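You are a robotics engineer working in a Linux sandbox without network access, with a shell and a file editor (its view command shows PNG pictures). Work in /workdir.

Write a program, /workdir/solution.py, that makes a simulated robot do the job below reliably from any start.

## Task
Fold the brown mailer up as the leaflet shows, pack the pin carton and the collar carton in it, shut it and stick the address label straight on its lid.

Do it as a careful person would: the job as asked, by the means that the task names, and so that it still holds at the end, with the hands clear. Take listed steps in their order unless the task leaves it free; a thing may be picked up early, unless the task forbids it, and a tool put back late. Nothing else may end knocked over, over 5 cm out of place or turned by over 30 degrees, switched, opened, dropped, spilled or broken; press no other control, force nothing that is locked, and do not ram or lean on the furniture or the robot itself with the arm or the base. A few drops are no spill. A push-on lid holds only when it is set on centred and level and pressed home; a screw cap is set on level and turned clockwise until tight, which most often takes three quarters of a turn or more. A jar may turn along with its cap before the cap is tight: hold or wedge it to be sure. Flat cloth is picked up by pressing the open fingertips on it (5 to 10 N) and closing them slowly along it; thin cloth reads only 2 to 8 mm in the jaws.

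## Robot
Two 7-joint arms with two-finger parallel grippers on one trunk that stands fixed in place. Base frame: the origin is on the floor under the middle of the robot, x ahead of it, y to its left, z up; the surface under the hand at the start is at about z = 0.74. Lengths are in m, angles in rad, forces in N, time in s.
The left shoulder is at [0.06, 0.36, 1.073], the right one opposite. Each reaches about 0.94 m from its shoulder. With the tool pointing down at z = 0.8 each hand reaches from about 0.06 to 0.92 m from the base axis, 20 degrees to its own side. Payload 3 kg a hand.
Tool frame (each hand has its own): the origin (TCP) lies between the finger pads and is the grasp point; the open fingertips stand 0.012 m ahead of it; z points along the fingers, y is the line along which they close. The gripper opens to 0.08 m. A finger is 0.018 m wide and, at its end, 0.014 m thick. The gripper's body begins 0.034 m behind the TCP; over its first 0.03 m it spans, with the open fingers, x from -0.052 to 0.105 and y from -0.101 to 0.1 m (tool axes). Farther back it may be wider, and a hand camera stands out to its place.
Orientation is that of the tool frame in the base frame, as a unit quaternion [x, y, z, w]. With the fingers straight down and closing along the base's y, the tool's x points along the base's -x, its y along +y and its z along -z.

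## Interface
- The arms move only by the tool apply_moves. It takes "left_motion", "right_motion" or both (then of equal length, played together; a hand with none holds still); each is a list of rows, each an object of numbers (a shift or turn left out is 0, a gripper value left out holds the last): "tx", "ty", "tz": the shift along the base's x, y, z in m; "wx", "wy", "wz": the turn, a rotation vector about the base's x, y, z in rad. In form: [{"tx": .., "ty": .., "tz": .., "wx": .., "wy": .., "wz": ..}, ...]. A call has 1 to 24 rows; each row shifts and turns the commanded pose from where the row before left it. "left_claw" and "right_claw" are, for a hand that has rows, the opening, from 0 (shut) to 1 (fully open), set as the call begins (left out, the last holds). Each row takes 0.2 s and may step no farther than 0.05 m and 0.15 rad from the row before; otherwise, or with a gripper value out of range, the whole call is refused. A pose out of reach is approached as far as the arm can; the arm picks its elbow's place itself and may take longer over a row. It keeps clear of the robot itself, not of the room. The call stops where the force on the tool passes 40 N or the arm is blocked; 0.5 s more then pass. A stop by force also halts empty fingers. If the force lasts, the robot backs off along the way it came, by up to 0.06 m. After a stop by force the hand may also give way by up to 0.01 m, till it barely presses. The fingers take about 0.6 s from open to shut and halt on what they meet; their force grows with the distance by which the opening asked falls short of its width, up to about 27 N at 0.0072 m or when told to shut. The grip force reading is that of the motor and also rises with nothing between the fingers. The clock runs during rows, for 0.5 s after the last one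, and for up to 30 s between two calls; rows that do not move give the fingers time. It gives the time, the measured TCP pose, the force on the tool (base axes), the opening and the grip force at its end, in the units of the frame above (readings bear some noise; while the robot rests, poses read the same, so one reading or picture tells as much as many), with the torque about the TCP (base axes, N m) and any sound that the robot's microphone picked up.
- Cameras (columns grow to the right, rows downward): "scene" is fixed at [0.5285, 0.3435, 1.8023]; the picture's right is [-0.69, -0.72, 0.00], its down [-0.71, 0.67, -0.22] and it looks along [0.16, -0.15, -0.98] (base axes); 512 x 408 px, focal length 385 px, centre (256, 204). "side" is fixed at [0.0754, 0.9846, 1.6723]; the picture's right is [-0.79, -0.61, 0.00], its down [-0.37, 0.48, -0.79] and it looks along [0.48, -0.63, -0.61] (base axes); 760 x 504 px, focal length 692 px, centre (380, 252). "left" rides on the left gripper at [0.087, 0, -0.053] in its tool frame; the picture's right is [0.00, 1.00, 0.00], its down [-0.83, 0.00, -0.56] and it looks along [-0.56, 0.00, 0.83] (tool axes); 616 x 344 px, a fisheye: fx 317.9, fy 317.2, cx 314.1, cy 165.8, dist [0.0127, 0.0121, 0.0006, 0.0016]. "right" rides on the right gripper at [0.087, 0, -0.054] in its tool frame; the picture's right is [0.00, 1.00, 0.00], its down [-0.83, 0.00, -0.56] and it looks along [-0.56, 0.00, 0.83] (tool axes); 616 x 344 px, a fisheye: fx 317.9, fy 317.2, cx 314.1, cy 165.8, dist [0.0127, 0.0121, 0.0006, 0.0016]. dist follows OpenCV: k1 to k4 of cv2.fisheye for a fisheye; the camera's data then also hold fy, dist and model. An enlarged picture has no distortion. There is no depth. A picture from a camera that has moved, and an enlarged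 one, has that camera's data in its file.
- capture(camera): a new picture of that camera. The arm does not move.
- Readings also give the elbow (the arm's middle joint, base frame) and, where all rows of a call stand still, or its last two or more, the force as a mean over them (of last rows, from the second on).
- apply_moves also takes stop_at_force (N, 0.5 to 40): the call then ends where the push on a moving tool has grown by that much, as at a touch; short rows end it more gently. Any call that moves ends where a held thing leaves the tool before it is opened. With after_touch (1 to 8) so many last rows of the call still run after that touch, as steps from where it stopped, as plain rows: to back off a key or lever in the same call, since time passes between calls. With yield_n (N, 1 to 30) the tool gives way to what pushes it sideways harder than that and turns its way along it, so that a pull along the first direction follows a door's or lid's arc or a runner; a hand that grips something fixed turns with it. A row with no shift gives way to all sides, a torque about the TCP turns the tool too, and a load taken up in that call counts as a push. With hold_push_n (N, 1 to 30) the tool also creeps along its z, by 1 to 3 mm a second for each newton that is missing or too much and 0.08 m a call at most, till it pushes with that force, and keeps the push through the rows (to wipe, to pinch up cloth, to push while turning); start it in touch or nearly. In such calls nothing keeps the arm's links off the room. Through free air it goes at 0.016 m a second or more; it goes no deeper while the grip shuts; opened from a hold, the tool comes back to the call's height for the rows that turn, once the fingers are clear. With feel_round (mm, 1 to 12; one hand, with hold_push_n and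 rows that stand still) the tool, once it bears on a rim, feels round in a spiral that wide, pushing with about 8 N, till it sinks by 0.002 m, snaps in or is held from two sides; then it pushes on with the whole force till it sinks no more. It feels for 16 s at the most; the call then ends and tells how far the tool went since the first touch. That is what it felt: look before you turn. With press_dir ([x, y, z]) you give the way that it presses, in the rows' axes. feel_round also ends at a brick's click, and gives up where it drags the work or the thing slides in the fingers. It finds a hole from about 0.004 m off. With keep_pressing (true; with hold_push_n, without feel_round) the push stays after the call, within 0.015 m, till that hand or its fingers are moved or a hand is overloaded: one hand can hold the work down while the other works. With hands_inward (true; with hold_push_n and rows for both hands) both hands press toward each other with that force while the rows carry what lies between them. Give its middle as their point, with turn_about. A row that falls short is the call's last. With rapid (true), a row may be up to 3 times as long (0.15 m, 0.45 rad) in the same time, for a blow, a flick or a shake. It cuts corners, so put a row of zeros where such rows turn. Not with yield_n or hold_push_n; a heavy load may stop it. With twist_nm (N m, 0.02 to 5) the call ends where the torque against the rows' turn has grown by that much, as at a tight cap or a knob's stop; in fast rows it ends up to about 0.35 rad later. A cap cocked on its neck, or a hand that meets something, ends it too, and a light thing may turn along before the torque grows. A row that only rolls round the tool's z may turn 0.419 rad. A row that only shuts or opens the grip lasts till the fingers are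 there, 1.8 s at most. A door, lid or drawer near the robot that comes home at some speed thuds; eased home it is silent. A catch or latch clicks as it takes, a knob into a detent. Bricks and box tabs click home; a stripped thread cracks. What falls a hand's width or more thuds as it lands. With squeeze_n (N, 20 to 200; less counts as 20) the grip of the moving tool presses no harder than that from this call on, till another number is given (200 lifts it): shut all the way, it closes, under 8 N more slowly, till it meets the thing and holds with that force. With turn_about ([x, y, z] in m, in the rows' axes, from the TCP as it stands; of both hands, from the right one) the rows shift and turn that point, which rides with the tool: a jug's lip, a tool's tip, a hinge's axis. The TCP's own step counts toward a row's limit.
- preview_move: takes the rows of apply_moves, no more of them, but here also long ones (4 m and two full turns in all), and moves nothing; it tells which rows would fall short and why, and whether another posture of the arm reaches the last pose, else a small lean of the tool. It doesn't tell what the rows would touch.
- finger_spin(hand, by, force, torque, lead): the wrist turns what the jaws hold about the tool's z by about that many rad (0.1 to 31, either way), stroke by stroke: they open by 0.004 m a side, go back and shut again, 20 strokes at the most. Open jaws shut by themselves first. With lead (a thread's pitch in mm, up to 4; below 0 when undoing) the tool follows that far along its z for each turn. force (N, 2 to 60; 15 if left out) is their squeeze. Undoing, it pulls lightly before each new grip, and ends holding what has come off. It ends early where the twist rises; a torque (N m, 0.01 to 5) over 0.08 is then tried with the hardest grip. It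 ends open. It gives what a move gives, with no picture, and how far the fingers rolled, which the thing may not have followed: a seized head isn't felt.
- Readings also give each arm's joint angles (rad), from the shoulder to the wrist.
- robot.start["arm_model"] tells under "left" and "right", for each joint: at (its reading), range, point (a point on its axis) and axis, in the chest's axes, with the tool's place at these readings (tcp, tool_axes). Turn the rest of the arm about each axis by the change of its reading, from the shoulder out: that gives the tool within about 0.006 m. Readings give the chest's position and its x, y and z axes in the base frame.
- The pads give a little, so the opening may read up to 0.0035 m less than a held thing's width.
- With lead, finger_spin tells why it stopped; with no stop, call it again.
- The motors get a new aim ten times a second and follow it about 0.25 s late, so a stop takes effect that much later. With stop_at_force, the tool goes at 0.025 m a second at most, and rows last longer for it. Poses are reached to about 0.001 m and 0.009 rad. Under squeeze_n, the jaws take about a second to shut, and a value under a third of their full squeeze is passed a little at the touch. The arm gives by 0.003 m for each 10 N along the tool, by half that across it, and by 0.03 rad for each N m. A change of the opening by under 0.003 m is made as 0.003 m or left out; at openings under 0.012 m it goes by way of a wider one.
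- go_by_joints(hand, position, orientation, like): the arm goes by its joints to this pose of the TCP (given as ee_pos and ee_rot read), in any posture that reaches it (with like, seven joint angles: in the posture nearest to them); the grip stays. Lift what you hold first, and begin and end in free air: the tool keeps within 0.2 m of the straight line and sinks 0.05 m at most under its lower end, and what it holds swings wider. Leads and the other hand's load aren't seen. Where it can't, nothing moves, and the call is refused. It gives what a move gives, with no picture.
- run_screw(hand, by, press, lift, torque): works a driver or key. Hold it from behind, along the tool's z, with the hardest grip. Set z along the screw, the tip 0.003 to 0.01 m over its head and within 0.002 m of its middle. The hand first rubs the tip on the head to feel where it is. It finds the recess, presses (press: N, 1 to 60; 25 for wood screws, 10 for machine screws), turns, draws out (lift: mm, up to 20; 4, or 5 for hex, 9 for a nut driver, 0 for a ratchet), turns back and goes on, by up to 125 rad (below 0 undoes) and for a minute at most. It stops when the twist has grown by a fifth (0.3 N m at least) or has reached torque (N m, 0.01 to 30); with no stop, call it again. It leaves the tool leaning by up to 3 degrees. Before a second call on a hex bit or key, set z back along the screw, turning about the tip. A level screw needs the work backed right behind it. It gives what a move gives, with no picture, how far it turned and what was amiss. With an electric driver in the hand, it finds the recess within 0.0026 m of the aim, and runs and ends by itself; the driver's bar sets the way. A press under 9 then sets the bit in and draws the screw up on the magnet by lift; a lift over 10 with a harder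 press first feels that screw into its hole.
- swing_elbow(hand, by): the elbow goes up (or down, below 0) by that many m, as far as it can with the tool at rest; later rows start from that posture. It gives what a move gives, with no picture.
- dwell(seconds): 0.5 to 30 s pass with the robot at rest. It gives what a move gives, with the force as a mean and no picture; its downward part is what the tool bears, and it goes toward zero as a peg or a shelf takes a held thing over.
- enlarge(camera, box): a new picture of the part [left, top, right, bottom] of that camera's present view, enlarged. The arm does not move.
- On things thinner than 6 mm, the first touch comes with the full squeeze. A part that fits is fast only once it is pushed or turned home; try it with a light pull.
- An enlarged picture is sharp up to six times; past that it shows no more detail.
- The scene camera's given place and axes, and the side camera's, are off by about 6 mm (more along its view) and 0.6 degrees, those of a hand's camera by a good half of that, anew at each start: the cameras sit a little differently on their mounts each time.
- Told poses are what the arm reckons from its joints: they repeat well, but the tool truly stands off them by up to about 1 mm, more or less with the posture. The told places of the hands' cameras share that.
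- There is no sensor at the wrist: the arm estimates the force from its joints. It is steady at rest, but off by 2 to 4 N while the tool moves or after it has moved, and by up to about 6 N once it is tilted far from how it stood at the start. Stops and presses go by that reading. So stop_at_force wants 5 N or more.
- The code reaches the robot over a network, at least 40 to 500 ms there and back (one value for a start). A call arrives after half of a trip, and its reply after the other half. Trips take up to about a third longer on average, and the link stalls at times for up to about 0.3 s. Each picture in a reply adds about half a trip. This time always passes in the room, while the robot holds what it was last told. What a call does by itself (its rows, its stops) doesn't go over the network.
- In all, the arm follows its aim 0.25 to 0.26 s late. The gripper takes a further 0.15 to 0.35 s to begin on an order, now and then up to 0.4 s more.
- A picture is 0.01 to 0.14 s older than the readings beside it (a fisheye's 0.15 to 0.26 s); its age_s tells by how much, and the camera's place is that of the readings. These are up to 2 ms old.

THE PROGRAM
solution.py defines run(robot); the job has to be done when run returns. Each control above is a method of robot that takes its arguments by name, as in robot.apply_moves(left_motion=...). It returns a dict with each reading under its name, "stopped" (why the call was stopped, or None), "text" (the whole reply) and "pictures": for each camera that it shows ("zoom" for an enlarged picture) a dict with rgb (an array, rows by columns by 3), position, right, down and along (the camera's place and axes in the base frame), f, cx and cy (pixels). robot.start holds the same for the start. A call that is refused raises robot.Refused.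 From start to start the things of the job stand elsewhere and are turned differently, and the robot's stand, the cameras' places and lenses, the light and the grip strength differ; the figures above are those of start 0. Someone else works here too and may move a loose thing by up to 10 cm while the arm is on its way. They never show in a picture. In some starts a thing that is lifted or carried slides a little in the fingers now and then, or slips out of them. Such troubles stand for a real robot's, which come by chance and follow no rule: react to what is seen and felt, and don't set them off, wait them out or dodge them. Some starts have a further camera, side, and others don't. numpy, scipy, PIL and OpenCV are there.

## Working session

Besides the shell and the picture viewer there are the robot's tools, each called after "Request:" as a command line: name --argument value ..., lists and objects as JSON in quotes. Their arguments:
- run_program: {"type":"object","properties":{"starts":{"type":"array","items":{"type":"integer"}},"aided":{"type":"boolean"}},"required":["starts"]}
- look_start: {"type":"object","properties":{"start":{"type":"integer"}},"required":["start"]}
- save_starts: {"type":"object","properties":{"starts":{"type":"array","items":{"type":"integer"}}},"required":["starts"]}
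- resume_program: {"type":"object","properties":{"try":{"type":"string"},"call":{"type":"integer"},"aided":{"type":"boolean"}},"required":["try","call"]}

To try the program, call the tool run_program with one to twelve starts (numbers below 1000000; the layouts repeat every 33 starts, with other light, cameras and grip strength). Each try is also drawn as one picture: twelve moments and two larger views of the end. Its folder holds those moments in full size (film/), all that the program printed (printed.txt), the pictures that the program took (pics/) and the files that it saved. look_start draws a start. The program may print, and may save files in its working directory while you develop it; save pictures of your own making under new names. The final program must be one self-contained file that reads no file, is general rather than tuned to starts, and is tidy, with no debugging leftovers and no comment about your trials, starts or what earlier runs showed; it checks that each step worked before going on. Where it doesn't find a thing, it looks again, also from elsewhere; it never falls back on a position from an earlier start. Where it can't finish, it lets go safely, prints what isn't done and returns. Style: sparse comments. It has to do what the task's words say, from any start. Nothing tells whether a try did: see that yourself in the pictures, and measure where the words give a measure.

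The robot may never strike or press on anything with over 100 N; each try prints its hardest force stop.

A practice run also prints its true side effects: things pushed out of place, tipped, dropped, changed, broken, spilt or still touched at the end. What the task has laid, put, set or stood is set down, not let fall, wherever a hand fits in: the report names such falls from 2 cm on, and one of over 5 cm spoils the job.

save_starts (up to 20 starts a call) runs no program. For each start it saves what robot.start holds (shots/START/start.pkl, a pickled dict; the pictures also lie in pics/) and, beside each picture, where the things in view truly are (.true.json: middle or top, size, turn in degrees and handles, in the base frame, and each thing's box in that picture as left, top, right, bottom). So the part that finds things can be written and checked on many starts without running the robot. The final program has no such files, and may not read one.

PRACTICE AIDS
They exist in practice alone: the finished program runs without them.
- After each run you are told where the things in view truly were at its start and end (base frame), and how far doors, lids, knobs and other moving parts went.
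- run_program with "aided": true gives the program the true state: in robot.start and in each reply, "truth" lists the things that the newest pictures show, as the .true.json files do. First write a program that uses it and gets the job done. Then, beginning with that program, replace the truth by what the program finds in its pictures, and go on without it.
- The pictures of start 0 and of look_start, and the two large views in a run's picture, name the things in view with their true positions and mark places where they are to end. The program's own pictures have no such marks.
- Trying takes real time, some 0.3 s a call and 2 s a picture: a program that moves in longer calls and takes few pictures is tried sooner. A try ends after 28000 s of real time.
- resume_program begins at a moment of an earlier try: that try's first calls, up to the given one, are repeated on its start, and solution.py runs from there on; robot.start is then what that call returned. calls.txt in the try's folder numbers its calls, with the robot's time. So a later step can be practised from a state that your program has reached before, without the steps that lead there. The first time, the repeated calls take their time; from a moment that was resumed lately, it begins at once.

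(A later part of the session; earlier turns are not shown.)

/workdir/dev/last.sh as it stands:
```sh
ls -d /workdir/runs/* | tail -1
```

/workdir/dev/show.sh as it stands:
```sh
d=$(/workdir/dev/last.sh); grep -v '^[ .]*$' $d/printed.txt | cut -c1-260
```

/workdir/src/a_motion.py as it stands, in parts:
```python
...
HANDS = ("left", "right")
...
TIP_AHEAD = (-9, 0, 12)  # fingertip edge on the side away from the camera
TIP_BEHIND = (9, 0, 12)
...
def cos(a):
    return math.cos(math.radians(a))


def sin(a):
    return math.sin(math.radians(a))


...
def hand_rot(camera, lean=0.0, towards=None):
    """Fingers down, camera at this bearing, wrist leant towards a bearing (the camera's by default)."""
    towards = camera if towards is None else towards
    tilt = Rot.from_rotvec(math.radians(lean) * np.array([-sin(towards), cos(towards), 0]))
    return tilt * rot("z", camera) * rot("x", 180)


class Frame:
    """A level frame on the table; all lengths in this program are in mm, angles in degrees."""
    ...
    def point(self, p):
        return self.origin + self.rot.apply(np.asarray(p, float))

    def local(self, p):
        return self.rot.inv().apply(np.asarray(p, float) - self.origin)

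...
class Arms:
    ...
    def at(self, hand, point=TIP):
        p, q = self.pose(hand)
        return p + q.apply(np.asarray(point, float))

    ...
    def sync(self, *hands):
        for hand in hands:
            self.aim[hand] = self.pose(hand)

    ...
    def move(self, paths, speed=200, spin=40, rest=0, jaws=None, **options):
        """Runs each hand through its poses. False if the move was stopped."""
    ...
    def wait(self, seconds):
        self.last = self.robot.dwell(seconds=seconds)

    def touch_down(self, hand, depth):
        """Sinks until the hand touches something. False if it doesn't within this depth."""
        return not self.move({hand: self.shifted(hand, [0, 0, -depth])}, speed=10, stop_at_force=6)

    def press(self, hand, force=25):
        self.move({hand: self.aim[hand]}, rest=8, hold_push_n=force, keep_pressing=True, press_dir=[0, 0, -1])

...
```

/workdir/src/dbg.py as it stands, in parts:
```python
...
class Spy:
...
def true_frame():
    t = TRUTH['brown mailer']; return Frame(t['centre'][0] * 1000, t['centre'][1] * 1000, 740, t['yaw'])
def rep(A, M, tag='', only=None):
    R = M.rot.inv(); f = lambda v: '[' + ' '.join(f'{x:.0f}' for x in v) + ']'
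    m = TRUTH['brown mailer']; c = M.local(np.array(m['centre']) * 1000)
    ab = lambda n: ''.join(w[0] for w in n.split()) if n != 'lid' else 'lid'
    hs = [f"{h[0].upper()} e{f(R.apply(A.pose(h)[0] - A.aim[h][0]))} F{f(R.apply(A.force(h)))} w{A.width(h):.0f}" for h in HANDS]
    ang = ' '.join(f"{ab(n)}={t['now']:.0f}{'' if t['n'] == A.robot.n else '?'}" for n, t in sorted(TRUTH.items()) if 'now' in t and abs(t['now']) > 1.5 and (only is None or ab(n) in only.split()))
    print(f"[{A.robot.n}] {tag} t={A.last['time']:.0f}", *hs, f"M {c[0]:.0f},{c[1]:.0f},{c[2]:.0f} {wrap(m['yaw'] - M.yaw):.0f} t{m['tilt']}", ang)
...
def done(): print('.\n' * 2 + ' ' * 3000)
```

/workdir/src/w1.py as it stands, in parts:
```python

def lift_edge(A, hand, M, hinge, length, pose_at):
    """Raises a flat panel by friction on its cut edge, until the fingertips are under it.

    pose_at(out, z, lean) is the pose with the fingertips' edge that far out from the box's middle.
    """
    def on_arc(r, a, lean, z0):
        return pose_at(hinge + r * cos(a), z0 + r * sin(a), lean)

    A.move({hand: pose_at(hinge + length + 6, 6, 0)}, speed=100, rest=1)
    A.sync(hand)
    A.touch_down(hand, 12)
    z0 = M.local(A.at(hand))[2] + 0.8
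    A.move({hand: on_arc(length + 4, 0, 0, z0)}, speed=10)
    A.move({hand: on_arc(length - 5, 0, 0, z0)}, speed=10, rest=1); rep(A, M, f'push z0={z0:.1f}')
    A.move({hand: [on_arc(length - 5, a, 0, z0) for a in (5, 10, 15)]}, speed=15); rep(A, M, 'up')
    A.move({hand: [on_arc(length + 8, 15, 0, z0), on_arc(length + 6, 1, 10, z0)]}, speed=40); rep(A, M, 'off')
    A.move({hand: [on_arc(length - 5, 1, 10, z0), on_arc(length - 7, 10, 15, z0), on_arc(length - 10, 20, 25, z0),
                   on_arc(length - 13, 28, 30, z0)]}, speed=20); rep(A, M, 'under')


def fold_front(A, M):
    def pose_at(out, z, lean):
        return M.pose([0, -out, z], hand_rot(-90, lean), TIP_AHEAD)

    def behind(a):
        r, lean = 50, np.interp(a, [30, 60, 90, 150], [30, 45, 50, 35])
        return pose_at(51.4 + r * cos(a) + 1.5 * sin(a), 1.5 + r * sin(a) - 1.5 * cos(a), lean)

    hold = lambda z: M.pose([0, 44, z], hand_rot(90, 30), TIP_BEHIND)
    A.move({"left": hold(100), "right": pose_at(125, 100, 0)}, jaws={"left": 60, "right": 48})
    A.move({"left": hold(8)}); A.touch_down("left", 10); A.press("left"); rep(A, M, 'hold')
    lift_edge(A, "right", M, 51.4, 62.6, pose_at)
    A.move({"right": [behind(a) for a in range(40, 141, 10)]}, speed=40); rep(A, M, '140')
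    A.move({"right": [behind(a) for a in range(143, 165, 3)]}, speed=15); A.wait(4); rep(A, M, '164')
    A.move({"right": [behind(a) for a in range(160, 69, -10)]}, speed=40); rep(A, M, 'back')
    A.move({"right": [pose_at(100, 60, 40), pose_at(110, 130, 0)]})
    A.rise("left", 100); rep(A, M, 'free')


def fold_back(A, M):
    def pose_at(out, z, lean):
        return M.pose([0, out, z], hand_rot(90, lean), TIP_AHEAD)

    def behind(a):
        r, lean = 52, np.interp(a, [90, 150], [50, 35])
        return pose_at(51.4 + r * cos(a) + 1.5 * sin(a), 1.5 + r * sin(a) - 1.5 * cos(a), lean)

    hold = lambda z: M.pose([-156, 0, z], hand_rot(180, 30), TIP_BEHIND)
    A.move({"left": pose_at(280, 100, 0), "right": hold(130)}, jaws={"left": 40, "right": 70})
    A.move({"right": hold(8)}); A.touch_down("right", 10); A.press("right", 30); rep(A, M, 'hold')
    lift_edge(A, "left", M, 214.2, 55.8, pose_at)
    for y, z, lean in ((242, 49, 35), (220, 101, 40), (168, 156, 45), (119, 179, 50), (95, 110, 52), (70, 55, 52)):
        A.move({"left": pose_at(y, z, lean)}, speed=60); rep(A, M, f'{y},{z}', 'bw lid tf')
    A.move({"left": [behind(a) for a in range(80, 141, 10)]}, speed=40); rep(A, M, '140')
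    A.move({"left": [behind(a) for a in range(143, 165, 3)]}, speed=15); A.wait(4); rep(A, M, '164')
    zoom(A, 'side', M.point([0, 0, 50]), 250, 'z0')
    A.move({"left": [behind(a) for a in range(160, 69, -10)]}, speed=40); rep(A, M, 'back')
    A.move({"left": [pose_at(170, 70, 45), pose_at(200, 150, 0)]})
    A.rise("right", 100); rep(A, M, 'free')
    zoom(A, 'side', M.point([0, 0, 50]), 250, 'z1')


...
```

```bash
cd /workdir; bash dev/show.sh
```

```text
[4] hold t=10 L e[0 -0 -0] F[-7 2 25] w60 R e[-1 -0 1] F[-0 -1 -0] w48 M 0,0,1 0 t0 
[8] push z0=1.6 t=18 L e[0 -0 -0] F[-5 2 24] w60 R e[0 -5 -1] F[-0 -13 1] w48 M 0,0,1 0 t0 
[9] up t=20 L e[0 0 -0] F[-5 2 24] w60 R e[0 -6 -3] F[-0 -13 -2] w48 M 0,0,3 0 t1 fw=9
[10] off t=22 L e[0 0 -0] F[-4 2 26] w60 R e[2 5 12] F[-2 6 19] w48 M 0,0,1 0 t0 
  [11] STOPPED stopped in row 3 (right hand): the force on the tool passed its limit at 40 N (the readings are from after the stop); the commanded pose is now the me
[11] under t=24 L e[1 0 -0] F[1 -0 -1] w60 R e[0 0 0] F[1 -0 -0] w48 M 0,0,1 0 t0 
  [12] STOPPED stopped in row 4 (right hand): the force on the tool passed its limit at 47 N (the readings are from after the stop); the commanded pose is now the me
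[12] 140 t=25 L e[2 -2 0] F[1 -1 -1] w60 R e[0 0 0] F[2 -2 1] w48 M 0,0,2 0 t0 
[15] 164 t=40 L e[1 0 -0] F[0 1 2] w60 R e[-3 7 2] F[1 -2 2] w48 M -0,1,1 0 t0 
[16] back t=45 L e[1 0 -0] F[0 1 2] w60 R e[-3 7 2] F[-1 -1 2] w48 M -0,1,1 0 t0 
[18] free t=49 L e[0 0 0] F[-2 -0 -1] w60 R e[-3 6 2] F[1 1 -3] w48 M -0,1,2 0 t0 
[22] hold t=59 L e[-0 -0 -0] F[1 1 -1] w40 R e[0 0 -1] F[-3 -5 30] w70 M 0,0,2 0 t0 
[26] push z0=1.0 t=67 L e[0 5 -0] F[1 10 -1] w40 R e[0 0 -1] F[-3 -5 30] w70 M 0,-1,2 0 t0 
[27] up t=69 L e[1 6 0] F[3 11 -0] w40 R e[1 0 -1] F[-3 -5 30] w70 M 0,-1,2 0 t0 lid=3
[28] off t=71 L e[-0 1 1] F[1 -0 1] w40 R e[1 0 -1] F[-3 -5 30] w70 M 0,-1,2 0 t0 
[29] under t=74 L e[-0 0 0] F[-0 1 -0] w40 R e[1 0 -1] F[-3 -4 29] w70 M 0,-3,2 -1 t0 
[30] 242,49 t=75 L e[-1 -1 0] F[-0 0 -1] w40 R e[1 0 -1] F[-2 -5 28] w70 M 0,-3,2 -1 t0 
[31] 220,101 t=77 L e[-0 0 -0] F[-0 0 -1] w40 R e[1 0 -1] F[-2 -4 28] w70 M 1,-3,2 -1 t0 
[32] 168,156 t=79 L e[-0 0 -1] F[0 0 -1] w40 R e[1 0 -1] F[-3 -4 29] w70 M 1,-2,2 -1 t0 
[33] 119,179 t=81 L e[-0 0 -0] F[-2 1 0] w40 R e[1 0 -1] F[-2 -4 28] w70 M 1,-2,2 -1 t0 
[34] 95,110 t=84 L e[-1 1 -0] F[-0 1 0] w40 R e[1 0 -1] F[-3 -4 29] w70 M 1,-2,2 -1 t0 
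[35] 70,55 t=86 L e[-0 -0 -0] F[-2 -1 0] w40 R e[1 0 -1] F[-3 -4 29] w70 M 1,-2,2 -1 t0 
[36] 140 t=90 L e[-1 -1 -0] F[-0 1 -1] w40 R e[1 0 -1] F[-3 -4 29] w70 M 1,-2,2 -1 t0 
[38] 164 t=97 L e[-1 -0 -0] F[-1 -1 0] w40 R e[0 1 -1] F[-3 -4 29] w70 M 1,-1,2 0 t0 
[41] back t=103 L e[-1 -0 -0] F[-2 -0 0] w40 R e[0 1 -1] F[-3 -4 29] w70 M 1,-1,2 0 t0 
[43] free t=108 L e[-0 0 0] F[1 -0 -1] w40 R e[0 0 0] F[-3 0 1] w70 M 0,-1,2 0 t0 
```

```bash
cd /workdir; grep -v '^[ .]*$' runs/013_start20/printed.txt | sed 's/R e.*w48 M/M/' | cut -c1-150; python3 - <<'EOF'
from PIL import Image
im=Image.open('start0/pics/000_right.png').crop((150,150,470,344)).resize((1280,776),Image.LANCZOS); im.save('dev/a.png')
EOF
```

```text
[1] above t=3 L e[0.8 -0.2 0.2] F[0.4 -0.2 -0.3] w48 M 0,0,1 0 t0 
[3] press t=7 L e[0.9 -0.2 -0.4] F[0.5 0.0 0.3] w48 M 0,0,1 0 t0 
[5] table t=11 L e[0.8 -0.1 1.1] F[0.8 -0.5 5.5] w48 M 0,0,1 0 t0 
[6] off t=12 L e[1.3 -0.1 -0.2] F[0.4 0.3 0.8] w48 M -1,0,1 0 t0 
[7] push t=15 L e[0.7 -5.0 0.0] F[1.7 -13.4 2.9] w48 M -1,0,1 0 t0 
[8] a 4 t=16 L e[0.7 -4.9 -2.0] F[1.0 -12.7 -0.7] w48 M -1,0,1 0 t0 fw=2
[9] a 8 t=18 L e[0.8 -4.9 -1.5] F[-1.2 -9.8 -1.6] w48 M -1,0,1 0 t0 fw=6
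[10] a 15 t=19 L e[0.8 -5.1 -1.5] F[1.1 -10.9 -1.8] w48 M -1,0,1 0 t0 fw=12
[11] a 25 t=22 L e[0.5 -4.6 0.3] F[0.6 -12.1 0.1] w48 M -1,1,1 0 t0 fw=21
[12] a 35 t=23 L e[1.0 -0.0 -0.1] F[-0.5 -1.3 1.1] w48 M -1,1,1 0 t0 fw=7
[13] a 45 t=25 L e[0.8 0.1 -0.0] F[0.5 -1.1 -0.7] w48 M -1,1,1 0 t0 fw=7
[14] a 60 t=27 L e[1.4 -0.1 -0.2] F[-0.5 -1.8 0.1] w48 M -1,1,1 0 t0 fw=7
[15] release t=29 L e[1.0 -0.5 -0.2] F[0.1 0.8 0.0] w48 M -1,1,1 0 t0 fw=7
[17] table t=33 L e[0.9 -0.5 1.3] F[1.9 -1.2 5.2] w48 M 0,0,1 0 t0 fw=7
[18] off t=35 L e[1.8 -0.7 0.0] F[0.2 1.0 1.2] w48 M 0,0,1 0 t0 fw=7
[19] push t=38 L e[1.1 -7.8 -0.2] F[3.0 -19.2 4.4] w48 M -1,0,1 0 t0 fw=7
[20] a 4 t=40 L e[1.3 -7.5 -1.7] F[0.2 -16.7 1.1] w48 M -1,0,1 0 t0 fw=9
[21] a 8 t=41 L e[1.2 -6.7 -1.2] F[2.0 -16.0 1.1] w48 M -1,0,1 0 t0 fw=13
[22] a 15 t=43 L e[1.0 -4.8 -0.9] F[0.9 -12.7 1.6] w48 M -1,0,1 0 t0 fw=20
[23] a 25 t=45 L e[1.0 -2.4 -0.7] F[0.5 -6.4 -1.6] w48 M -1,0,1 0 t0 fw=29
[24] a 35 t=47 L e[1.2 -0.4 -0.3] F[-1.5 -4.0 -1.4] w48 M -1,0,1 0 t0 fw=38
[25] a 45 t=48 L e[0.9 -1.0 -1.2] F[-1.8 -3.8 -1.6] w48 M -1,0,1 0 t0 fw=45
[26] a 60 t=50 L e[1.2 -0.9 -0.7] F[-1.4 -4.5 -1.2] w48 M -1,0,1 0 t0 fw=59
[28] release t=53 L e[0.8 0.1 -0.4] F[-0.5 1.1 0.7] w48 M -1,0,1 0 t0 fw=28
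[29] later t=58 L e[0.7 0.1 -0.4] F[-0.4 1.0 0.9] w48 M -1,0,1 0 t0 fw=28
```

View /workdir/dev/a.png

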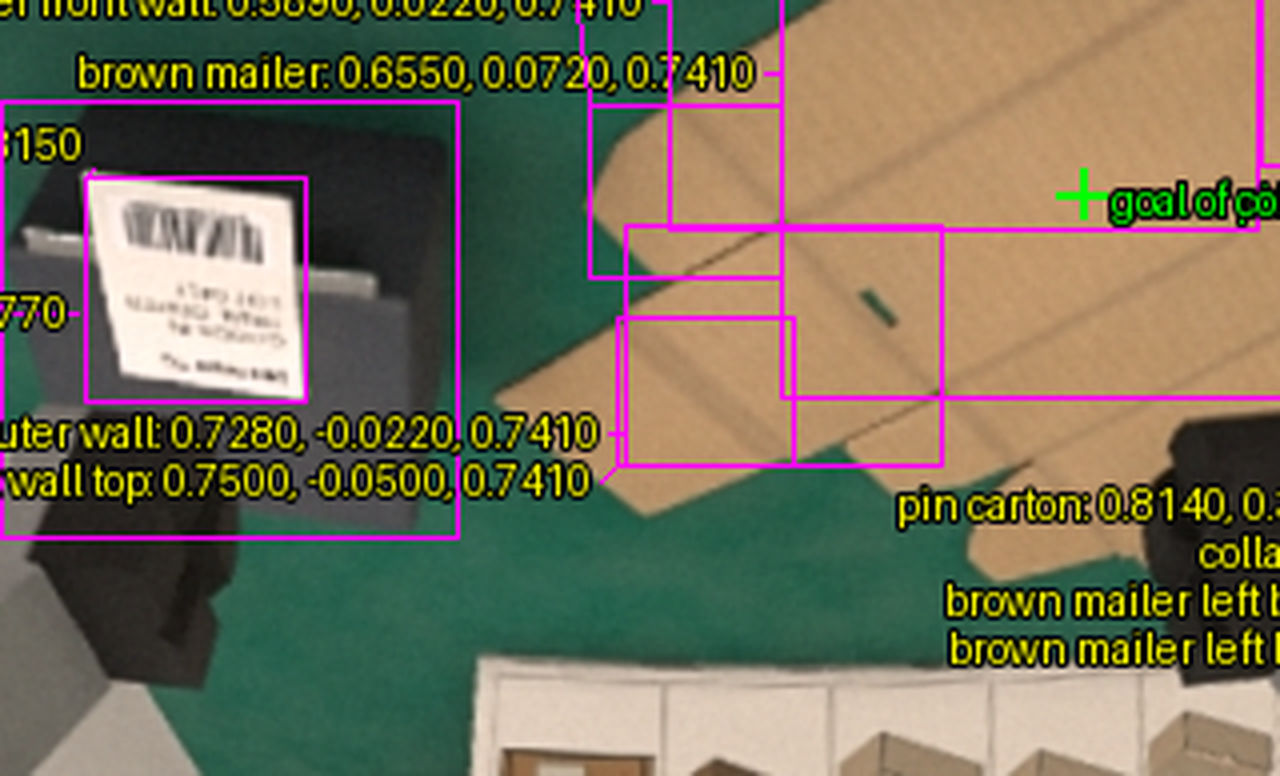

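```bash
cd /workdir; cat > src/w2.py <<'EOF'


def nook_point(nook, yaw, gap):
    x, y, sx, sy = nook
    wide, deep = 9 * abs(cos(yaw)) + 14 * abs(sin(yaw)), 9 * abs(sin(yaw)) + 14 * abs(cos(yaw))
    return np.array([x + sx * (wide + gap), y + sy * (deep + gap), 0])


def cage(A, M, nooks, places):
    def pose(hand, F, gap, z):
        p = F.point(nook_point(nooks[hand], F.yaw, gap)); p[2] = z
        return Frame(0, 0, 0, 0).pose(p, hand_rot(180))
    A.move({h: pose(h, M, 6, 840) for h in HANDS}, jaws={h: 0 for h in HANDS})
    A.move({h: pose(h, M, 6, 746) for h in HANDS}, speed=100, rest=1); A.sync(*HANDS)
    z = {}
    for h in HANDS:
        A.touch_down(h, 10); z[h] = A.at(h)[2] + 0.6
        A.move({h: pose(h, M, 6, z[h])})
    print(z)
    A.move({h: pose(h, M, 1.5, z[h]) for h in HANDS}, speed=20); rep(A, M, 'caged')
    for F in places:
        Fs = [Frame(*(M.origin + (F.origin - M.origin) * t), M.yaw + (F.yaw - M.yaw) * t) for t in np.linspace(0, 1, 8)[1:]]
        A.move({h: [pose(h, G, 1.5, z[h]) for G in Fs] for h in HANDS}, speed=60); rep(A, F, 'moved')
        print('   tip z', [round(A.at(h)[2] - z[h], 1) for h in HANDS]); M = F
    A.move({h: [pose(h, M, 5, z[h] + 1), pose(h, M, 5, 840)] for h in HANDS}); rep(A, M, 'free')


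def try_lift(A, hand, M, hinge, length, pose_at, dz, over, top=35):
    def on_arc(r, a, lean, z0):
        return pose_at(hinge + r * cos(a), z0 + r * sin(a), lean)
    A.move({hand: pose_at(hinge + length + 6, 6, 0)}, speed=100, rest=1)
    A.sync(hand)
    A.touch_down(hand, 12)
    z0 = M.local(A.at(hand))[2] + dz
    A.move({hand: on_arc(length + 4, 0, 0, z0)}, speed=10)
    A.move({hand: on_arc(length - over, 0, 0, z0)}, speed=10, rest=1); rep(A, M, f'push z0={z0:.1f}')
    for a in range(7, top + 1, 7):
        A.move({hand: on_arc(length - over, a, 0, z0)}, speed=15); rep(A, M, f'up {a}')
    A.move({hand: on_arc(length + 20, top, 0, z0)}, speed=40); rep(A, M, 'off')


def run(robot):
    A = Arms(Spy(robot)); M = true_frame()
    cage(A, M, {'left': (-72, 214.2, -1, 1), 'right': (132, -53, 1, -1)}, [Frame(560, 90, 740, 0), Frame(560, 90, 740, -25), Frame(560, 110, 740, 0)])
    M = true_frame()
    def pose_at(out, z, lean): return M.pose([0, out, z], hand_rot(90, lean), TIP_AHEAD)
    hold = lambda z: M.pose([-156, 0, z], hand_rot(180, 30), TIP_BEHIND)
    A.move({"left": pose_at(280, 100, 0), "right": hold(130)}, jaws={"left": 40, "right": 70})
    A.move({"right": hold(8)}); A.touch_down("right", 10); A.press("right", 30); rep(A, M, 'hold')
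    try_lift(A, 'left', M, 214.2, 55.8, pose_at, 0.2, 5, 42)
    done()
EOF
cat src/a_motion.py src/dbg.py src/w2.py > solution.py
cat > dev/show.sh <<'EOF'
d=$(/workdir/dev/last.sh); grep -v '^[ .]*$' $d/printed.txt | cut -c1-230
EOF
```

```text
(no output)
```

Request:
run_program --starts '[8]' --aided true

```text
start 8: the program ran to its end; ended at 48 s after 26 calls; force stops 2, the hardest at 40 N; side effects: pk box left roll is still touched; picture: runs/019_start8/film.png
truly, at the start (base frame, m): brown mailer middle [0.588, 0.051, 0.741], turned -1.0 degrees; pin carton middle [0.532, 0.484, 0.75], turned -138.0 degrees; brown mailer inside top [0.588, 0.055, 0.743], turned -1.0 degrees; collar carton middle [0.434, 0.456, 0.749], turned 104.0 degrees; address label middle [0.576, -0.245, 0.815], turned -90.0 degrees; brown mailer left front ear middle [0.479, -0.029, 0.741], turned to -0.0 degrees (shut 90.0, open 0.0); brown mailer tuck flap middle [0.592, 0.293, 0.741], turned to -0.0 degrees (shut 90.0, open 0.0); brown mailer front wall middle [0.587, -0.031, 0.741], turned to 0.0 degrees (shut 90.0, open 0.0); brown mailer left outer wall middle [0.468, 0.053, 0.741], turned to -0.0 degrees (shut 90.0, open 0.0); brown mailer left wall top middle [0.433, 0.054, 0.741], turned to -0.0 degrees (shut 90.0, open 0.0); brown mailer left lid wing middle [0.49, 0.217, 0.741], turned to 0.0 degrees (shut 90.0, open 0.0); brown mailer lid middle [0.59, 0.216, 0.741], turned to -0.0 degrees (shut 90.0, open 0.0); brown mailer left inner wall middle [0.399, 0.054, 0.741], turned to -0.0 degrees (shut 90.0, open 0.0); brown mailer right front ear middle [0.694, -0.032, 0.741], turned to -0.0 degrees (shut 90.0, open 0.0); brown mailer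 left back ear middle [0.482, 0.134, 0.741], turned to 0.0 degrees (shut 90.0, open 0.0); label feeder middle [0.621, -0.245, 0.777], turned -90.0 degrees
truly, at the end (base frame, m): brown mailer middle [0.561, 0.106, 0.742], turned -4.0 degrees; pin carton middle [0.532, 0.484, 0.75], turned -138.0 degrees; brown mailer inside top [0.561, 0.11, 0.743], turned -4.0 degrees; collar carton middle [0.434, 0.456, 0.749], turned 104.0 degrees; address label middle [0.576, -0.245, 0.815], turned -90.0 degrees; brown mailer left wall top middle [0.407, 0.116, 0.741], turned to 0.4 degrees (shut 90.0, open 0.0); brown mailer left outer wall middle [0.441, 0.114, 0.741], turned to -0.1 degrees (shut 90.0, open 0.0); brown mailer left inner wall middle [0.373, 0.118, 0.742], turned to 0.0 degrees (shut 90.0, open 0.0); brown mailer tuck flap middle [0.576, 0.347, 0.748], turned to 12.7 degrees (shut 90.0, open 0.0); brown mailer left back ear middle [0.459, 0.194, 0.742], turned to 0.1 degrees (shut 90.0, open 0.0); brown mailer left front ear middle [0.449, 0.032, 0.742], turned to 0.2 degrees (shut 90.0, open 0.0); brown mailer lid middle [0.571, 0.27, 0.742], turned to 0.0 degrees (shut 90.0, open 0.0); brown mailer left lid wing middle [0.472, 0.277, 0.742], turned to 0.1 degrees (shut 90.0, open 0.0); brown mailer right lid wing middle [0.671, 0.264, 0.742], turned to 0.0 degrees (shut 90.0, open 0.0); brown mailer back wall middle [0.566, 0.189, 0.742], turned to -0.0 degrees (shut 90.0, open 0.0); brown mailer front wall middle [0.556, 0.024, 0.742], turned to 0.0 degrees (shut 90.0, open 0.0)
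truly, parts that move: brown mailer left front ear turns from 90 (shut) to 0 (open) degrees: -0 at the start, -0 to 0.2 on the way, 0.2 at the end; brown mailer tuck flap turns from 90 (shut) to 0 (open) degrees: -0 at the start, -0 to 36.8 on the way, 12.7 at the end; brown mailer front wall turns from 90 (shut) to 0 (open) degrees: 0 at the start, 0 to 0 on the way, 0 at the end; brown mailer left outer wall turns from 90 (shut) to 0 (open) degrees: -0 at the start, -0.1 to 0.1 on the way, -0.1 at the end; brown mailer left wall top turns from 90 (shut) to 0 (open) degrees: -0 at the start, -0 to 0.4 on the way, 0.4 at the end; brown mailer left lid wing turns from 90 (shut) to 0 (open) degrees: 0 at the start, 0 to 0.1 on the way, 0.1 at the end; brown mailer lid turns from 90 (shut) to 0 (open) degrees: -0 at the start, -0 to 7.3 on the way, 0 at the end; brown mailer left inner wall turns from 90 (shut) to 0 (open) degrees: -0 at the start, -0 to -0 on the way, 0 at the end
```

```bash
cd /workdir; bash dev/show.sh
```

```text
{'left': np.float64(740.700023999952), 'right': np.float64(740.9000239999519)}
[7] caged t=12 L e[-0 -0 -0] F[-2 1 0] w0 R e[1 0 -0] F[0 -1 -1] w0 M 0,0,1 0 t0 
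[8] moved t=14 L e[-0 -1 -0] F[-1 1 -1] w0 R e[0 0 -1] F[-1 -2 0] w0 M 1,-3,1 1 t0 
   tip z [np.float64(-0.4), np.float64(-0.6)]
  [9] STOPPED stopped in row 4 (left hand): the force on the tool passed its limit at 40 N (the readings are from after the stop); the commanded pose is now the mea
[9] moved t=16 L e[0 0 0] F[-1 0 0] w10 R e[0 0 0] F[0 -1 0] w0 M 1,-3,2 22 t0 
   tip z [np.float64(-0.3), np.float64(-0.4)]
  [10] STOPPED stopped in row 4 (left hand): the force on the tool passed its limit at 40 N (the readings are from after the stop); the commanded pose is now the mea
[10] moved t=18 L e[0 0 0] F[-1 2 -2] w0 R e[0 0 0] F[-0 -2 1] w0 M -1,-21,2 -10 t0 
   tip z [np.float64(-0.5), np.float64(1.3)]
[11] free t=20 L e[-1 1 -1] F[-0 0 -2] w0 R e[0 -0 -1] F[0 -2 -1] w0 M 2,-1,2 -3 t0 
[15] hold t=29 L e[-0 -0 1] F[1 1 -0] w40 R e[0 0 -1] F[-3 -8 29] w70 M 0,0,2 0 t0 
[19] push z0=0.8 t=37 L e[1 5 -0] F[2 11 -1] w40 R e[0 0 -1] F[-4 -8 29] w70 M 0,-1,2 0 t0 
[20] up 7 t=38 L e[1 5 0] F[6 11 -2] w40 R e[0 0 -1] F[-3 -8 28] w70 M 0,-1,2 0 t0 
[21] up 14 t=40 L e[1 6 0] F[5 10 -1] w40 R e[0 0 -1] F[-4 -9 29] w70 M -1,-1,2 0 t0 lid=3
[22] up 21 t=41 L e[1 7 1] F[4 14 -0] w40 R e[0 0 -1] F[-4 -8 28] w70 M -1,-1,1 0 t0 bw=2 lid=4
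[23] up 28 t=43 L e[2 7 1] F[4 15 1] w40 R e[-0 0 -1] F[-4 -9 29] w70 M -1,-2,1 0 t0 lid=6 tf=4
[24] up 35 t=44 L e[2 9 2] F[5 18 2] w40 R e[-0 0 -1] F[-4 -9 29] w70 M -1,-3,1 -1 t0 lid=7 tf=11
[25] up 42 t=46 L e[0 4 2] F[2 9 2] w40 R e[-0 0 -1] F[-4 -9 29] w70 M -1,-3,2 -1 t0 tf=37
[26] off t=48 L e[-1 -0 -0] F[1 -1 -1] w40 R e[-0 0 -1] F[-4 -8 28] w70 M -1,-3,2 -1 t0 tf=13
```

```bash
cd /workdir; python3 - <<'EOF'
s=open('src/w1.py').read()
a=s.index('def lift_edge'); b=s.index('def fold_front')
s=s[:a]+'''def lift_edge(A, hand, M, hinge, length, pose_at):
    """Raises a flat panel by friction on its cut edge, then gets the fingertips under it.

    pose_at(out, z, lean) is the pose with the fingertips' edge that far out from the box's middle.
    """
    def on_arc(r, a, z0):
        return pose_at(hinge + r * cos(a), z0 + r * sin(a), 0)

    def under(a, lean, depth, overlap):
        r = length - overlap
        return pose_at(hinge + r * cos(a) - depth * sin(lean), 1.5 + r * sin(a) - depth * cos(lean), lean)

    A.move({hand: pose_at(hinge + length + 6, 6, 0)}, speed=100, rest=1)
    A.sync(hand)
    A.touch_down(hand, 12)
    z0 = M.local(A.at(hand))[2] + 0.3
    A.move({hand: on_arc(length + 4, 0, z0)}, speed=10)
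    A.move({hand: on_arc(length - 5, 0, z0)}, speed=10, rest=1); rep(A, M, f'push z0={z0:.1f}')
    A.move({hand: [on_arc(length - 5, a, z0) for a in range(7, 43, 7)]}, speed=15, rest=3); rep(A, M, 'up')
    A.move({hand: [on_arc(length + 20, 42, z0), pose_at(hinge + length + 10, 25, 15), under(12, 15, 9, -8)]}, speed=50); rep(A, M, 'off')
    A.move({hand: [under(12, 15, 9, 3), under(20, 25, 10, 3), under(30, 30, 12, 2), under(38, 30, 15, 1)]}, speed=20); rep(A, M, 'under')


'''+s[b:s.index('def run')]
open('src/w1.py','w').write(s)
s=open('src/w2.py').read()
s=s[:s.index('def try_lift')]
s=s.replace("+ 0.6","+ 1.3").replace("for G in Fs] for h in HANDS}, speed=60)","for G in Fs] for h in HANDS}, speed=25, stop_at_force=10)").replace("round(A.at(h)[2] - z[h], 1)","float(round(A.at(h)[2] - z[h], 1))").replace("M = F\n","M = F; print(A.last['stopped'])\n")
open('src/w2.py','w').write(s)
EOF
cat > src/r.py <<'EOF'
def run(robot):
    A = Arms(Spy(robot)); M = true_frame()
    cage(A, M, {'left': (-72, 214.2, -1, 1), 'right': (132, -53, 1, -1)}, [Frame(560, 90, 740, 0), Frame(560, 90, 740, -25), Frame(560, 110, 740, 0)])
    fold_front(A, true_frame())
    fold_back(A, true_frame())
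    done()
EOF
cat src/a_motion.py src/dbg.py src/w1.py src/w2.py src/r.py > solution.py
```

```text
(no output)
```

Request:
run_program --starts '[8]' --aided true

```text
start 8: the program ran to its end; ended at 141 s after 54 calls; force stops 3, the hardest at 45 N; side effects: none; picture: runs/020_start8/film.png
truly, at the start (base frame, m): brown mailer middle [0.588, 0.051, 0.741], turned -1.0 degrees; pin carton middle [0.532, 0.484, 0.75], turned -138.0 degrees; brown mailer inside top [0.588, 0.055, 0.743], turned -1.0 degrees; collar carton middle [0.434, 0.456, 0.749], turned 104.0 degrees; address label middle [0.576, -0.245, 0.815], turned -90.0 degrees; brown mailer left front ear middle [0.479, -0.029, 0.741], turned to -0.0 degrees (shut 90.0, open 0.0); brown mailer tuck flap middle [0.592, 0.293, 0.741], turned to -0.0 degrees (shut 90.0, open 0.0); brown mailer front wall middle [0.587, -0.031, 0.741], turned to 0.0 degrees (shut 90.0, open 0.0); brown mailer left outer wall middle [0.468, 0.053, 0.741], turned to -0.0 degrees (shut 90.0, open 0.0); brown mailer left wall top middle [0.433, 0.054, 0.741], turned to -0.0 degrees (shut 90.0, open 0.0); brown mailer left lid wing middle [0.49, 0.217, 0.741], turned to 0.0 degrees (shut 90.0, open 0.0); brown mailer lid middle [0.59, 0.216, 0.741], turned to -0.0 degrees (shut 90.0, open 0.0); brown mailer left inner wall middle [0.399, 0.054, 0.741], turned to -0.0 degrees (shut 90.0, open 0.0); brown mailer right front ear middle [0.694, -0.032, 0.741], turned to -0.0 degrees (shut 90.0, open 0.0); brown mailer left back ear middle [0.482, 0.134, 0.741], turned to 0.0 degrees (shut 90.0, open 0.0); label feeder middle [0.621, -0.245, 0.777], turned -90.0 degrees
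truly, at the end (base frame, m): brown mailer middle [0.572, 0.119, 0.742], turned -6.0 degrees; pin carton middle [0.532, 0.484, 0.75], turned -138.0 degrees; brown mailer inside top [0.572, 0.123, 0.744], turned -6.0 degrees; collar carton middle [0.434, 0.456, 0.749], turned 104.0 degrees; address label middle [0.576, -0.245, 0.815], turned -90.0 degrees; brown mailer tuck flap middle [0.583, 0.225, 0.881], turned to -30.8 degrees (shut 90.0, open 0.0); brown mailer left wall top middle [0.418, 0.134, 0.742], turned to -0.6 degrees (shut 90.0, open 0.0); brown mailer left inner wall middle [0.384, 0.137, 0.742], turned to 0.6 degrees (shut 90.0, open 0.0); brown mailer left outer wall middle [0.453, 0.13, 0.742], turned to 0.0 degrees (shut 90.0, open 0.0); brown mailer left front ear middle [0.463, 0.057, 0.769], turned to -38.8 degrees (shut 90.0, open 0.0); brown mailer left lid wing middle [0.483, 0.235, 0.806], turned to -5.5 degrees (shut 90.0, open 0.0); brown mailer lid middle [0.582, 0.223, 0.806], turned to 85.2 degrees (shut 90.0, open 0.0); brown mailer left back ear middle [0.473, 0.21, 0.749], turned to 0.2 degrees (shut 90.0, open 0.0); brown mailer right lid wing middle [0.682, 0.214, 0.806], turned to -1.8 degrees (shut 90.0, open 0.0); brown mailer front wall middle [0.566, 0.061, 0.773], turned to 76.5 degrees (shut 90.0, open 0.0); brown mailer back wall middle [0.58, 0.2, 0.749], turned to 14.7 degrees (shut 90.0, open 0.0)
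truly, parts that move: brown mailer left front ear turns from 90 (shut) to 0 (open) degrees: -0 at the start, -74.9 to 0.1 on the way, -38.8 at the end; brown mailer tuck flap turns from 90 (shut) to 0 (open) degrees: -0 at the start, -55.8 to 38.4 on the way, -30.8 at the end; brown mailer front wall turns from 90 (shut) to 0 (open) degrees: 0 at the start, 0 to 160.2 on the way, 76.5 at the end; brown mailer left outer wall turns from 90 (shut) to 0 (open) degrees: -0 at the start, -1.1 to 0.4 on the way, 0 at the end; brown mailer left wall top turns from 90 (shut) to 0 (open) degrees: -0 at the start, -0.6 to 0.5 on the way, -0.6 at the end; brown mailer left lid wing turns from 90 (shut) to 0 (open) degrees: 0 at the start, -20 to 0.2 on the way, -5.5 at the end; brown mailer lid turns from 90 (shut) to 0 (open) degrees: -0 at the start, -0 to 142.9 on the way, 85.2 at the end; brown mailer left inner wall turns from 90 (shut) to 0 (open) degrees: -0 at the start, -0 to 0.6 on the way, 0.6 at the end
```

```bash
cd /workdir; bash dev/show.sh
```

```text
{'left': np.float64(741.4000239999519), 'right': np.float64(741.4000239999519)}
[7] caged t=12 L e[-0 -1 0] F[-1 1 0] w0 R e[1 -0 -0] F[1 -0 -1] w0 M 0,0,1 0 t0 
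[8] moved t=16 L e[-1 -1 0] F[-0 1 -1] w0 R e[1 0 0] F[0 -2 0] w0 M 1,-3,1 1 t0 
   tip z [0.3, 0.4]
None
[9] moved t=21 L e[-0 -1 0] F[-1 1 -1] w0 R e[0 1 0] F[1 -1 -0] w0 M 2,-4,2 1 t0 
   tip z [0.2, 0.3]
None
[10] moved t=27 L e[-1 1 -0] F[-2 2 1] w0 R e[2 -0 0] F[2 -5 -2] w0 M 9,10,2 -5 t0 
   tip z [-0.4, 0.5]
None
[11] free t=28 L e[-1 -0 -1] F[-0 1 -2] w0 R e[1 0 -1] F[1 -0 -2] w0 M 9,11,2 -5 t0 
[15] hold t=38 L e[0 0 -1] F[-7 0 24] w60 R e[1 1 1] F[1 -2 -2] w48 M 0,0,1 0 t0 
[19] push z0=0.7 t=46 L e[0 0 -0] F[-6 0 24] w60 R e[1 -5 -0] F[-1 -14 3] w49 M 0,0,1 0 t0 
[20] up t=51 L e[1 1 -1] F[-5 2 26] w60 R e[1 -6 1] F[0 -15 6] w48 M 1,0,1 0 t0 fw=38
[21] off t=53 L e[1 1 -1] F[-5 1 26] w60 R e[0 0 -1] F[-0 -1 1] w48 M 1,0,1 0 t0 fw=15
[22] under t=56 L e[1 1 -1] F[-5 2 26] w60 R e[1 -2 -1] F[1 -7 0] w48 M 1,1,2 0 t0 fw=37
[23] 140 t=61 L e[1 1 -1] F[-5 1 26] w60 R e[1 -2 1] F[1 -8 3] w49 M 1,1,1 0 t0 fw=137 lfe=-4 rfe=-4
[25] 164 t=68 L e[1 1 -1] F[-4 2 25] w60 R e[1 -3 7] F[-4 -10 18] w49 M 1,1,1 0 t0 fw=160 lfe=-75 rfe=-75
[26] back t=73 L e[1 1 -1] F[-4 2 26] w60 R e[-1 0 -1] F[-1 -1 3] w48 M 1,1,1 0 t0 fw=94 lfe=-41 rfe=-41
[28] free t=78 L e[0 0 0] F[-1 0 -2] w60 R e[1 0 -2] F[1 0 -1] w48 M 1,1,2 0 t0 fw=94 lfe=-41 rfe=-41
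[32] hold t=88 L e[-1 -1 1] F[0 1 -1] w40 R e[0 -0 -1] F[-5 -10 28] w70 M 0,0,2 0 t0 fw=94 lfe=-41 rfe=-41?
[36] push z0=0.5 t=95 L e[1 6 1] F[3 12 -1] w40 R e[0 0 -1] F[-5 -9 29] w70 M 1,0,2 0 t0 fw=93 lfe=-41 rfe=-41?
[37] up t=100 L e[1 4 3] F[3 11 4] w39 R e[0 0 -1] F[-5 -10 29] w70 M 0,-2,2 0 t0 fw=93 lfe=-41 rfe=-41? tf=38
[38] off t=103 L e[-0 -0 0] F[-1 0 1] w40 R e[0 0 -1] F[-6 -10 31] w70 M 0,-2,2 0 t0 fw=93 lfe=-41 rfe=-41? tf=16
[39] under t=106 L e[-0 2 1] F[-1 5 2] w40 R e[0 0 -1] F[-6 -10 30] w70 M 0,-2,1 0 t0 fw=93 lfe=-41 lid=3 rfe=-41? tf=30
[40] 242,49 t=107 L e[-0 1 1] F[1 4 0] w40 R e[0 0 -1] F[-5 -11 31] w70 M 0,-2,2 0 t0 bw=4 lid=7 tf=31
[41] 220,101 t=110 L e[-0 0 -0] F[-1 1 -0] w40 R e[0 0 -1] F[-5 -10 31] w70 M 0,-2,2 0 t0 bw=16 lid=14 tf=25
[42] 168,156 t=112 L e[1 0 -0] F[-2 2 0] w40 R e[0 0 -1] F[-5 -9 30] w70 M 0,-2,2 0 t0 bw=40 lid=13 tf=23
[43] 119,179 t=114 L e[1 1 -1] F[-0 1 -0] w40 R e[0 1 -1] F[-4 -9 30] w70 M 0,-2,2 0 t0 bw=57 lid=12 tf=23
[44] 95,110 t=116 L e[-0 0 -1] F[-1 2 1] w40 R e[0 1 -1] F[-5 -9 31] w70 M 0,-2,1 0 t0 bw=33 lid=64 tf=17
[45] 70,55 t=119 L e[0 1 1] F[-2 1 4] w40 R e[0 1 -1] F[-5 -8 30] w70 M 0,-2,1 0 t0 bw=17 lid=128 tf=17
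  [46] STOPPED stopped in row 14 (left hand): the force on the tool passed its limit at 45 N (the readings are from after the stop); the commanded pose is now the me
[46] 140 t=122 L e[0 0 0] F[0 0 7] w40 R e[1 1 -0] F[-1 0 4] w70 M 1,-2,1 -1 t0 bw=39 fw=80 lfe=-41 llw=-12 lid=140 rfe=-41? rlw=-8 tf=13
  [47] STOPPED stopped in row 9 (left hand): the force on the tool passed its limit at 41 N (the readings are from after the stop); the commanded pose is now the mea
[48] 164 t=130 L e[-0 0 0] F[-2 1 9] w40 R e[2 1 1] F[-1 -1 -0] w70 M 2,-3,2 -1 t0 bw=39 fw=80 lfe=-39 llw=-16 lid=142 rfe=-41? rlw=-11 tf=3
  [51] STOPPED stopped in row 6 (left hand): the force on the tool passed its limit at 40 N (the readings are from after the stop); the commanded pose is now the mea
[51] back t=133 L e[0 0 0] F[-1 -0 9] w40 R e[1 1 2] F[-2 0 1] w70 M 2,-3,3 -1 t1 bw=65 fw=73 lfe=-39 llw=-20 lid=143 rfe=-41? rlw=-16 tf=-56
[53] free t=140 L e[-0 -1 -4] F[-1 0 -0] w40 R e[0 0 0] F[-2 -2 1] w70 M 2,-3,2 -1 t1 bw=15 fw=76 lfe=-39 llw=-6 lid=85 rfe=-41? rlw=-2 tf=-31
```

```bash
cd /workdir; python3 - <<'EOF'
s=open('src/w1.py').read()
a=s.index('    for y, z, lean in ((242'); b=s.index('    A.move({"left": [behind(a) for a in range(80')
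s=s[:a]+'''    swing = [pose_at(*p) for p in ((242, 49, 35), (220, 101, 40), (168, 156, 45), (116, 181, 45))]
    A.move({"left": swing}, speed=70); A.wait(3); rep(A, M, 'swing', 'bw lid tf')
    A.move({"left": [pose_at(170, 158, 45), pose_at(225, 120, 45), pose_at(245, 100, 45)]}, speed=70); rep(A, M, 'let go', 'bw lid tf')
    for y, z, lean in ((240, 47, 45), (185, 28, 45), (150, 28, 45), (120, 30, 46), (95, 38, 50), (70, 50, 52)):
        A.move({"left": pose_at(y, z, lean)}, speed=60); rep(A, M, f'{y},{z}', 'bw lid tf')
'''+s[b:]
s=s.replace('range(143, 165, 3)','range(144, 157, 3)').replace('range(160, 69, -10)','range(150, 69, -10)')
open('src/w1.py','w').write(s)
EOF
cat > src/r.py <<'EOF'
def run(robot):
    A = Arms(Spy(robot)); M = true_frame()
    fold_front(A, true_frame())
    fold_back(A, true_frame())
    done()
EOF
cat src/a_motion.py src/dbg.py src/w1.py src/w2.py src/r.py > solution.py
```

```text
(no output)
```

Request:
resume_program --try "020_start8" --call 11 --aided true

```text
start 8: the program ran to its end; ended at 149 s after 46 calls; force stops 0; side effects: none; picture: runs/021_start8/film.png
truly, at the start (base frame, m): brown mailer middle [0.588, 0.051, 0.741], turned -1.0 degrees; pin carton middle [0.532, 0.484, 0.75], turned -138.0 degrees; brown mailer inside top [0.588, 0.055, 0.743], turned -1.0 degrees; collar carton middle [0.434, 0.456, 0.749], turned 104.0 degrees; address label middle [0.576, -0.245, 0.815], turned -90.0 degrees; brown mailer left front ear middle [0.479, -0.029, 0.741], turned to -0.0 degrees (shut 90.0, open 0.0); brown mailer tuck flap middle [0.592, 0.293, 0.741], turned to -0.0 degrees (shut 90.0, open 0.0); brown mailer front wall middle [0.587, -0.031, 0.741], turned to 0.0 degrees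 (shut 90.0, open 0.0); brown mailer left outer wall middle [0.468, 0.053, 0.741], turned to -0.0 degrees (shut 90.0, open 0.0); brown mailer left wall top middle [0.433, 0.054, 0.741], turned to -0.0 degrees (shut 90.0, open 0.0); brown mailer left lid wing middle [0.49, 0.217, 0.741], turned to 0.0 degrees (shut 90.0, open 0.0); brown mailer lid middle [0.59, 0.216, 0.741], turned to -0.0 degrees (shut 90.0, open 0.0); brown mailer left inner wall middle [0.399, 0.054, 0.741], turned to -0.0 degrees (shut 90.0, open 0.0); brown mailer right front ear middle [0.694, -0.032, 0.741], turned to -0.0 degrees (shut 90.0, open 0.0); brown mailer left back ear middle [0.482, 0.134, 0.741], turned to 0.0 degrees (shut 90.0, open 0.0); label feeder middle [0.621, -0.245, 0.777], turned -90.0 degrees
truly, at the end (base frame, m): brown mailer middle [0.571, 0.121, 0.742], turned -5.0 degrees; pin carton middle [0.532, 0.484, 0.75], turned -138.0 degrees; brown mailer inside top [0.571, 0.125, 0.743], turned -5.0 degrees; collar carton middle [0.434, 0.456, 0.749], turned 104.0 degrees; address label middle [0.576, -0.245, 0.815], turned -90.0 degrees; brown mailer left lid wing middle [0.476, 0.187, 0.854], turned to 0.0 degrees (shut 90.0, open 0.0); brown mailer left wall top middle [0.416, 0.135, 0.742], turned to -0.4 degrees (shut 90.0, open 0.0); brown mailer left back ear middle [0.469, 0.189, 0.771], turned to -12.6 degrees (shut 90.0, open 0.0); brown mailer left front ear middle [0.459, 0.07, 0.771], turned to -18.8 degrees (shut 90.0, open 0.0); brown mailer left inner wall middle [0.383, 0.139, 0.742], turned to 1.0 degrees (shut 90.0, open 0.0); brown mailer left outer wall middle [0.451, 0.132, 0.742], turned to 0.0 degrees (shut 90.0, open 0.0); brown mailer tuck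 flap middle [0.575, 0.173, 0.931], turned to 17.2 degrees (shut 90.0, open 0.0); brown mailer lid middle [0.576, 0.178, 0.854], turned to 0.3 degrees (shut 90.0, open 0.0); brown mailer back wall middle [0.575, 0.174, 0.773], turned to 87.0 degrees (shut 90.0, open 0.0); brown mailer front wall middle [0.565, 0.067, 0.773], turned to 85.8 degrees (shut 90.0, open 0.0); brown mailer right lid wing middle [0.676, 0.169, 0.854], turned to 0.0 degrees (shut 90.0, open 0.0)
truly, parts that move: brown mailer left front ear turns from 90 (shut) to 0 (open) degrees: -0 at the start, -41.4 to 0.1 on the way, -18.8 at the end; brown mailer tuck flap turns from 90 (shut) to 0 (open) degrees: -0 at the start, -0 to 38.4 on the way, 17.2 at the end; brown mailer front wall turns from 90 (shut) to 0 (open) degrees: 0 at the start, 0 to 150.4 on the way, 85.8 at the end; brown mailer left outer wall turns from 90 (shut) to 0 (open) degrees: -0 at the start, -1.1 to 0.5 on the way, 0 at the end; brown mailer left wall top turns from 90 (shut) to 0 (open) degrees: -0 at the start, -0.5 to 0.4 on the way, -0.4 at the end; brown mailer left lid wing turns from 90 (shut) to 0 (open) degrees: 0 at the start, 0 to 0.2 on the way, 0 at the end; brown mailer lid turns from 90 (shut) to 0 (open) degrees: -0 at the start, -0.1 to 12.3 on the way, 0.3 at the end; brown mailer left inner wall turns from 90 (shut) to 0 (open) degrees: -0 at the start, -0 to 1 on the way, 1 at the end
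```

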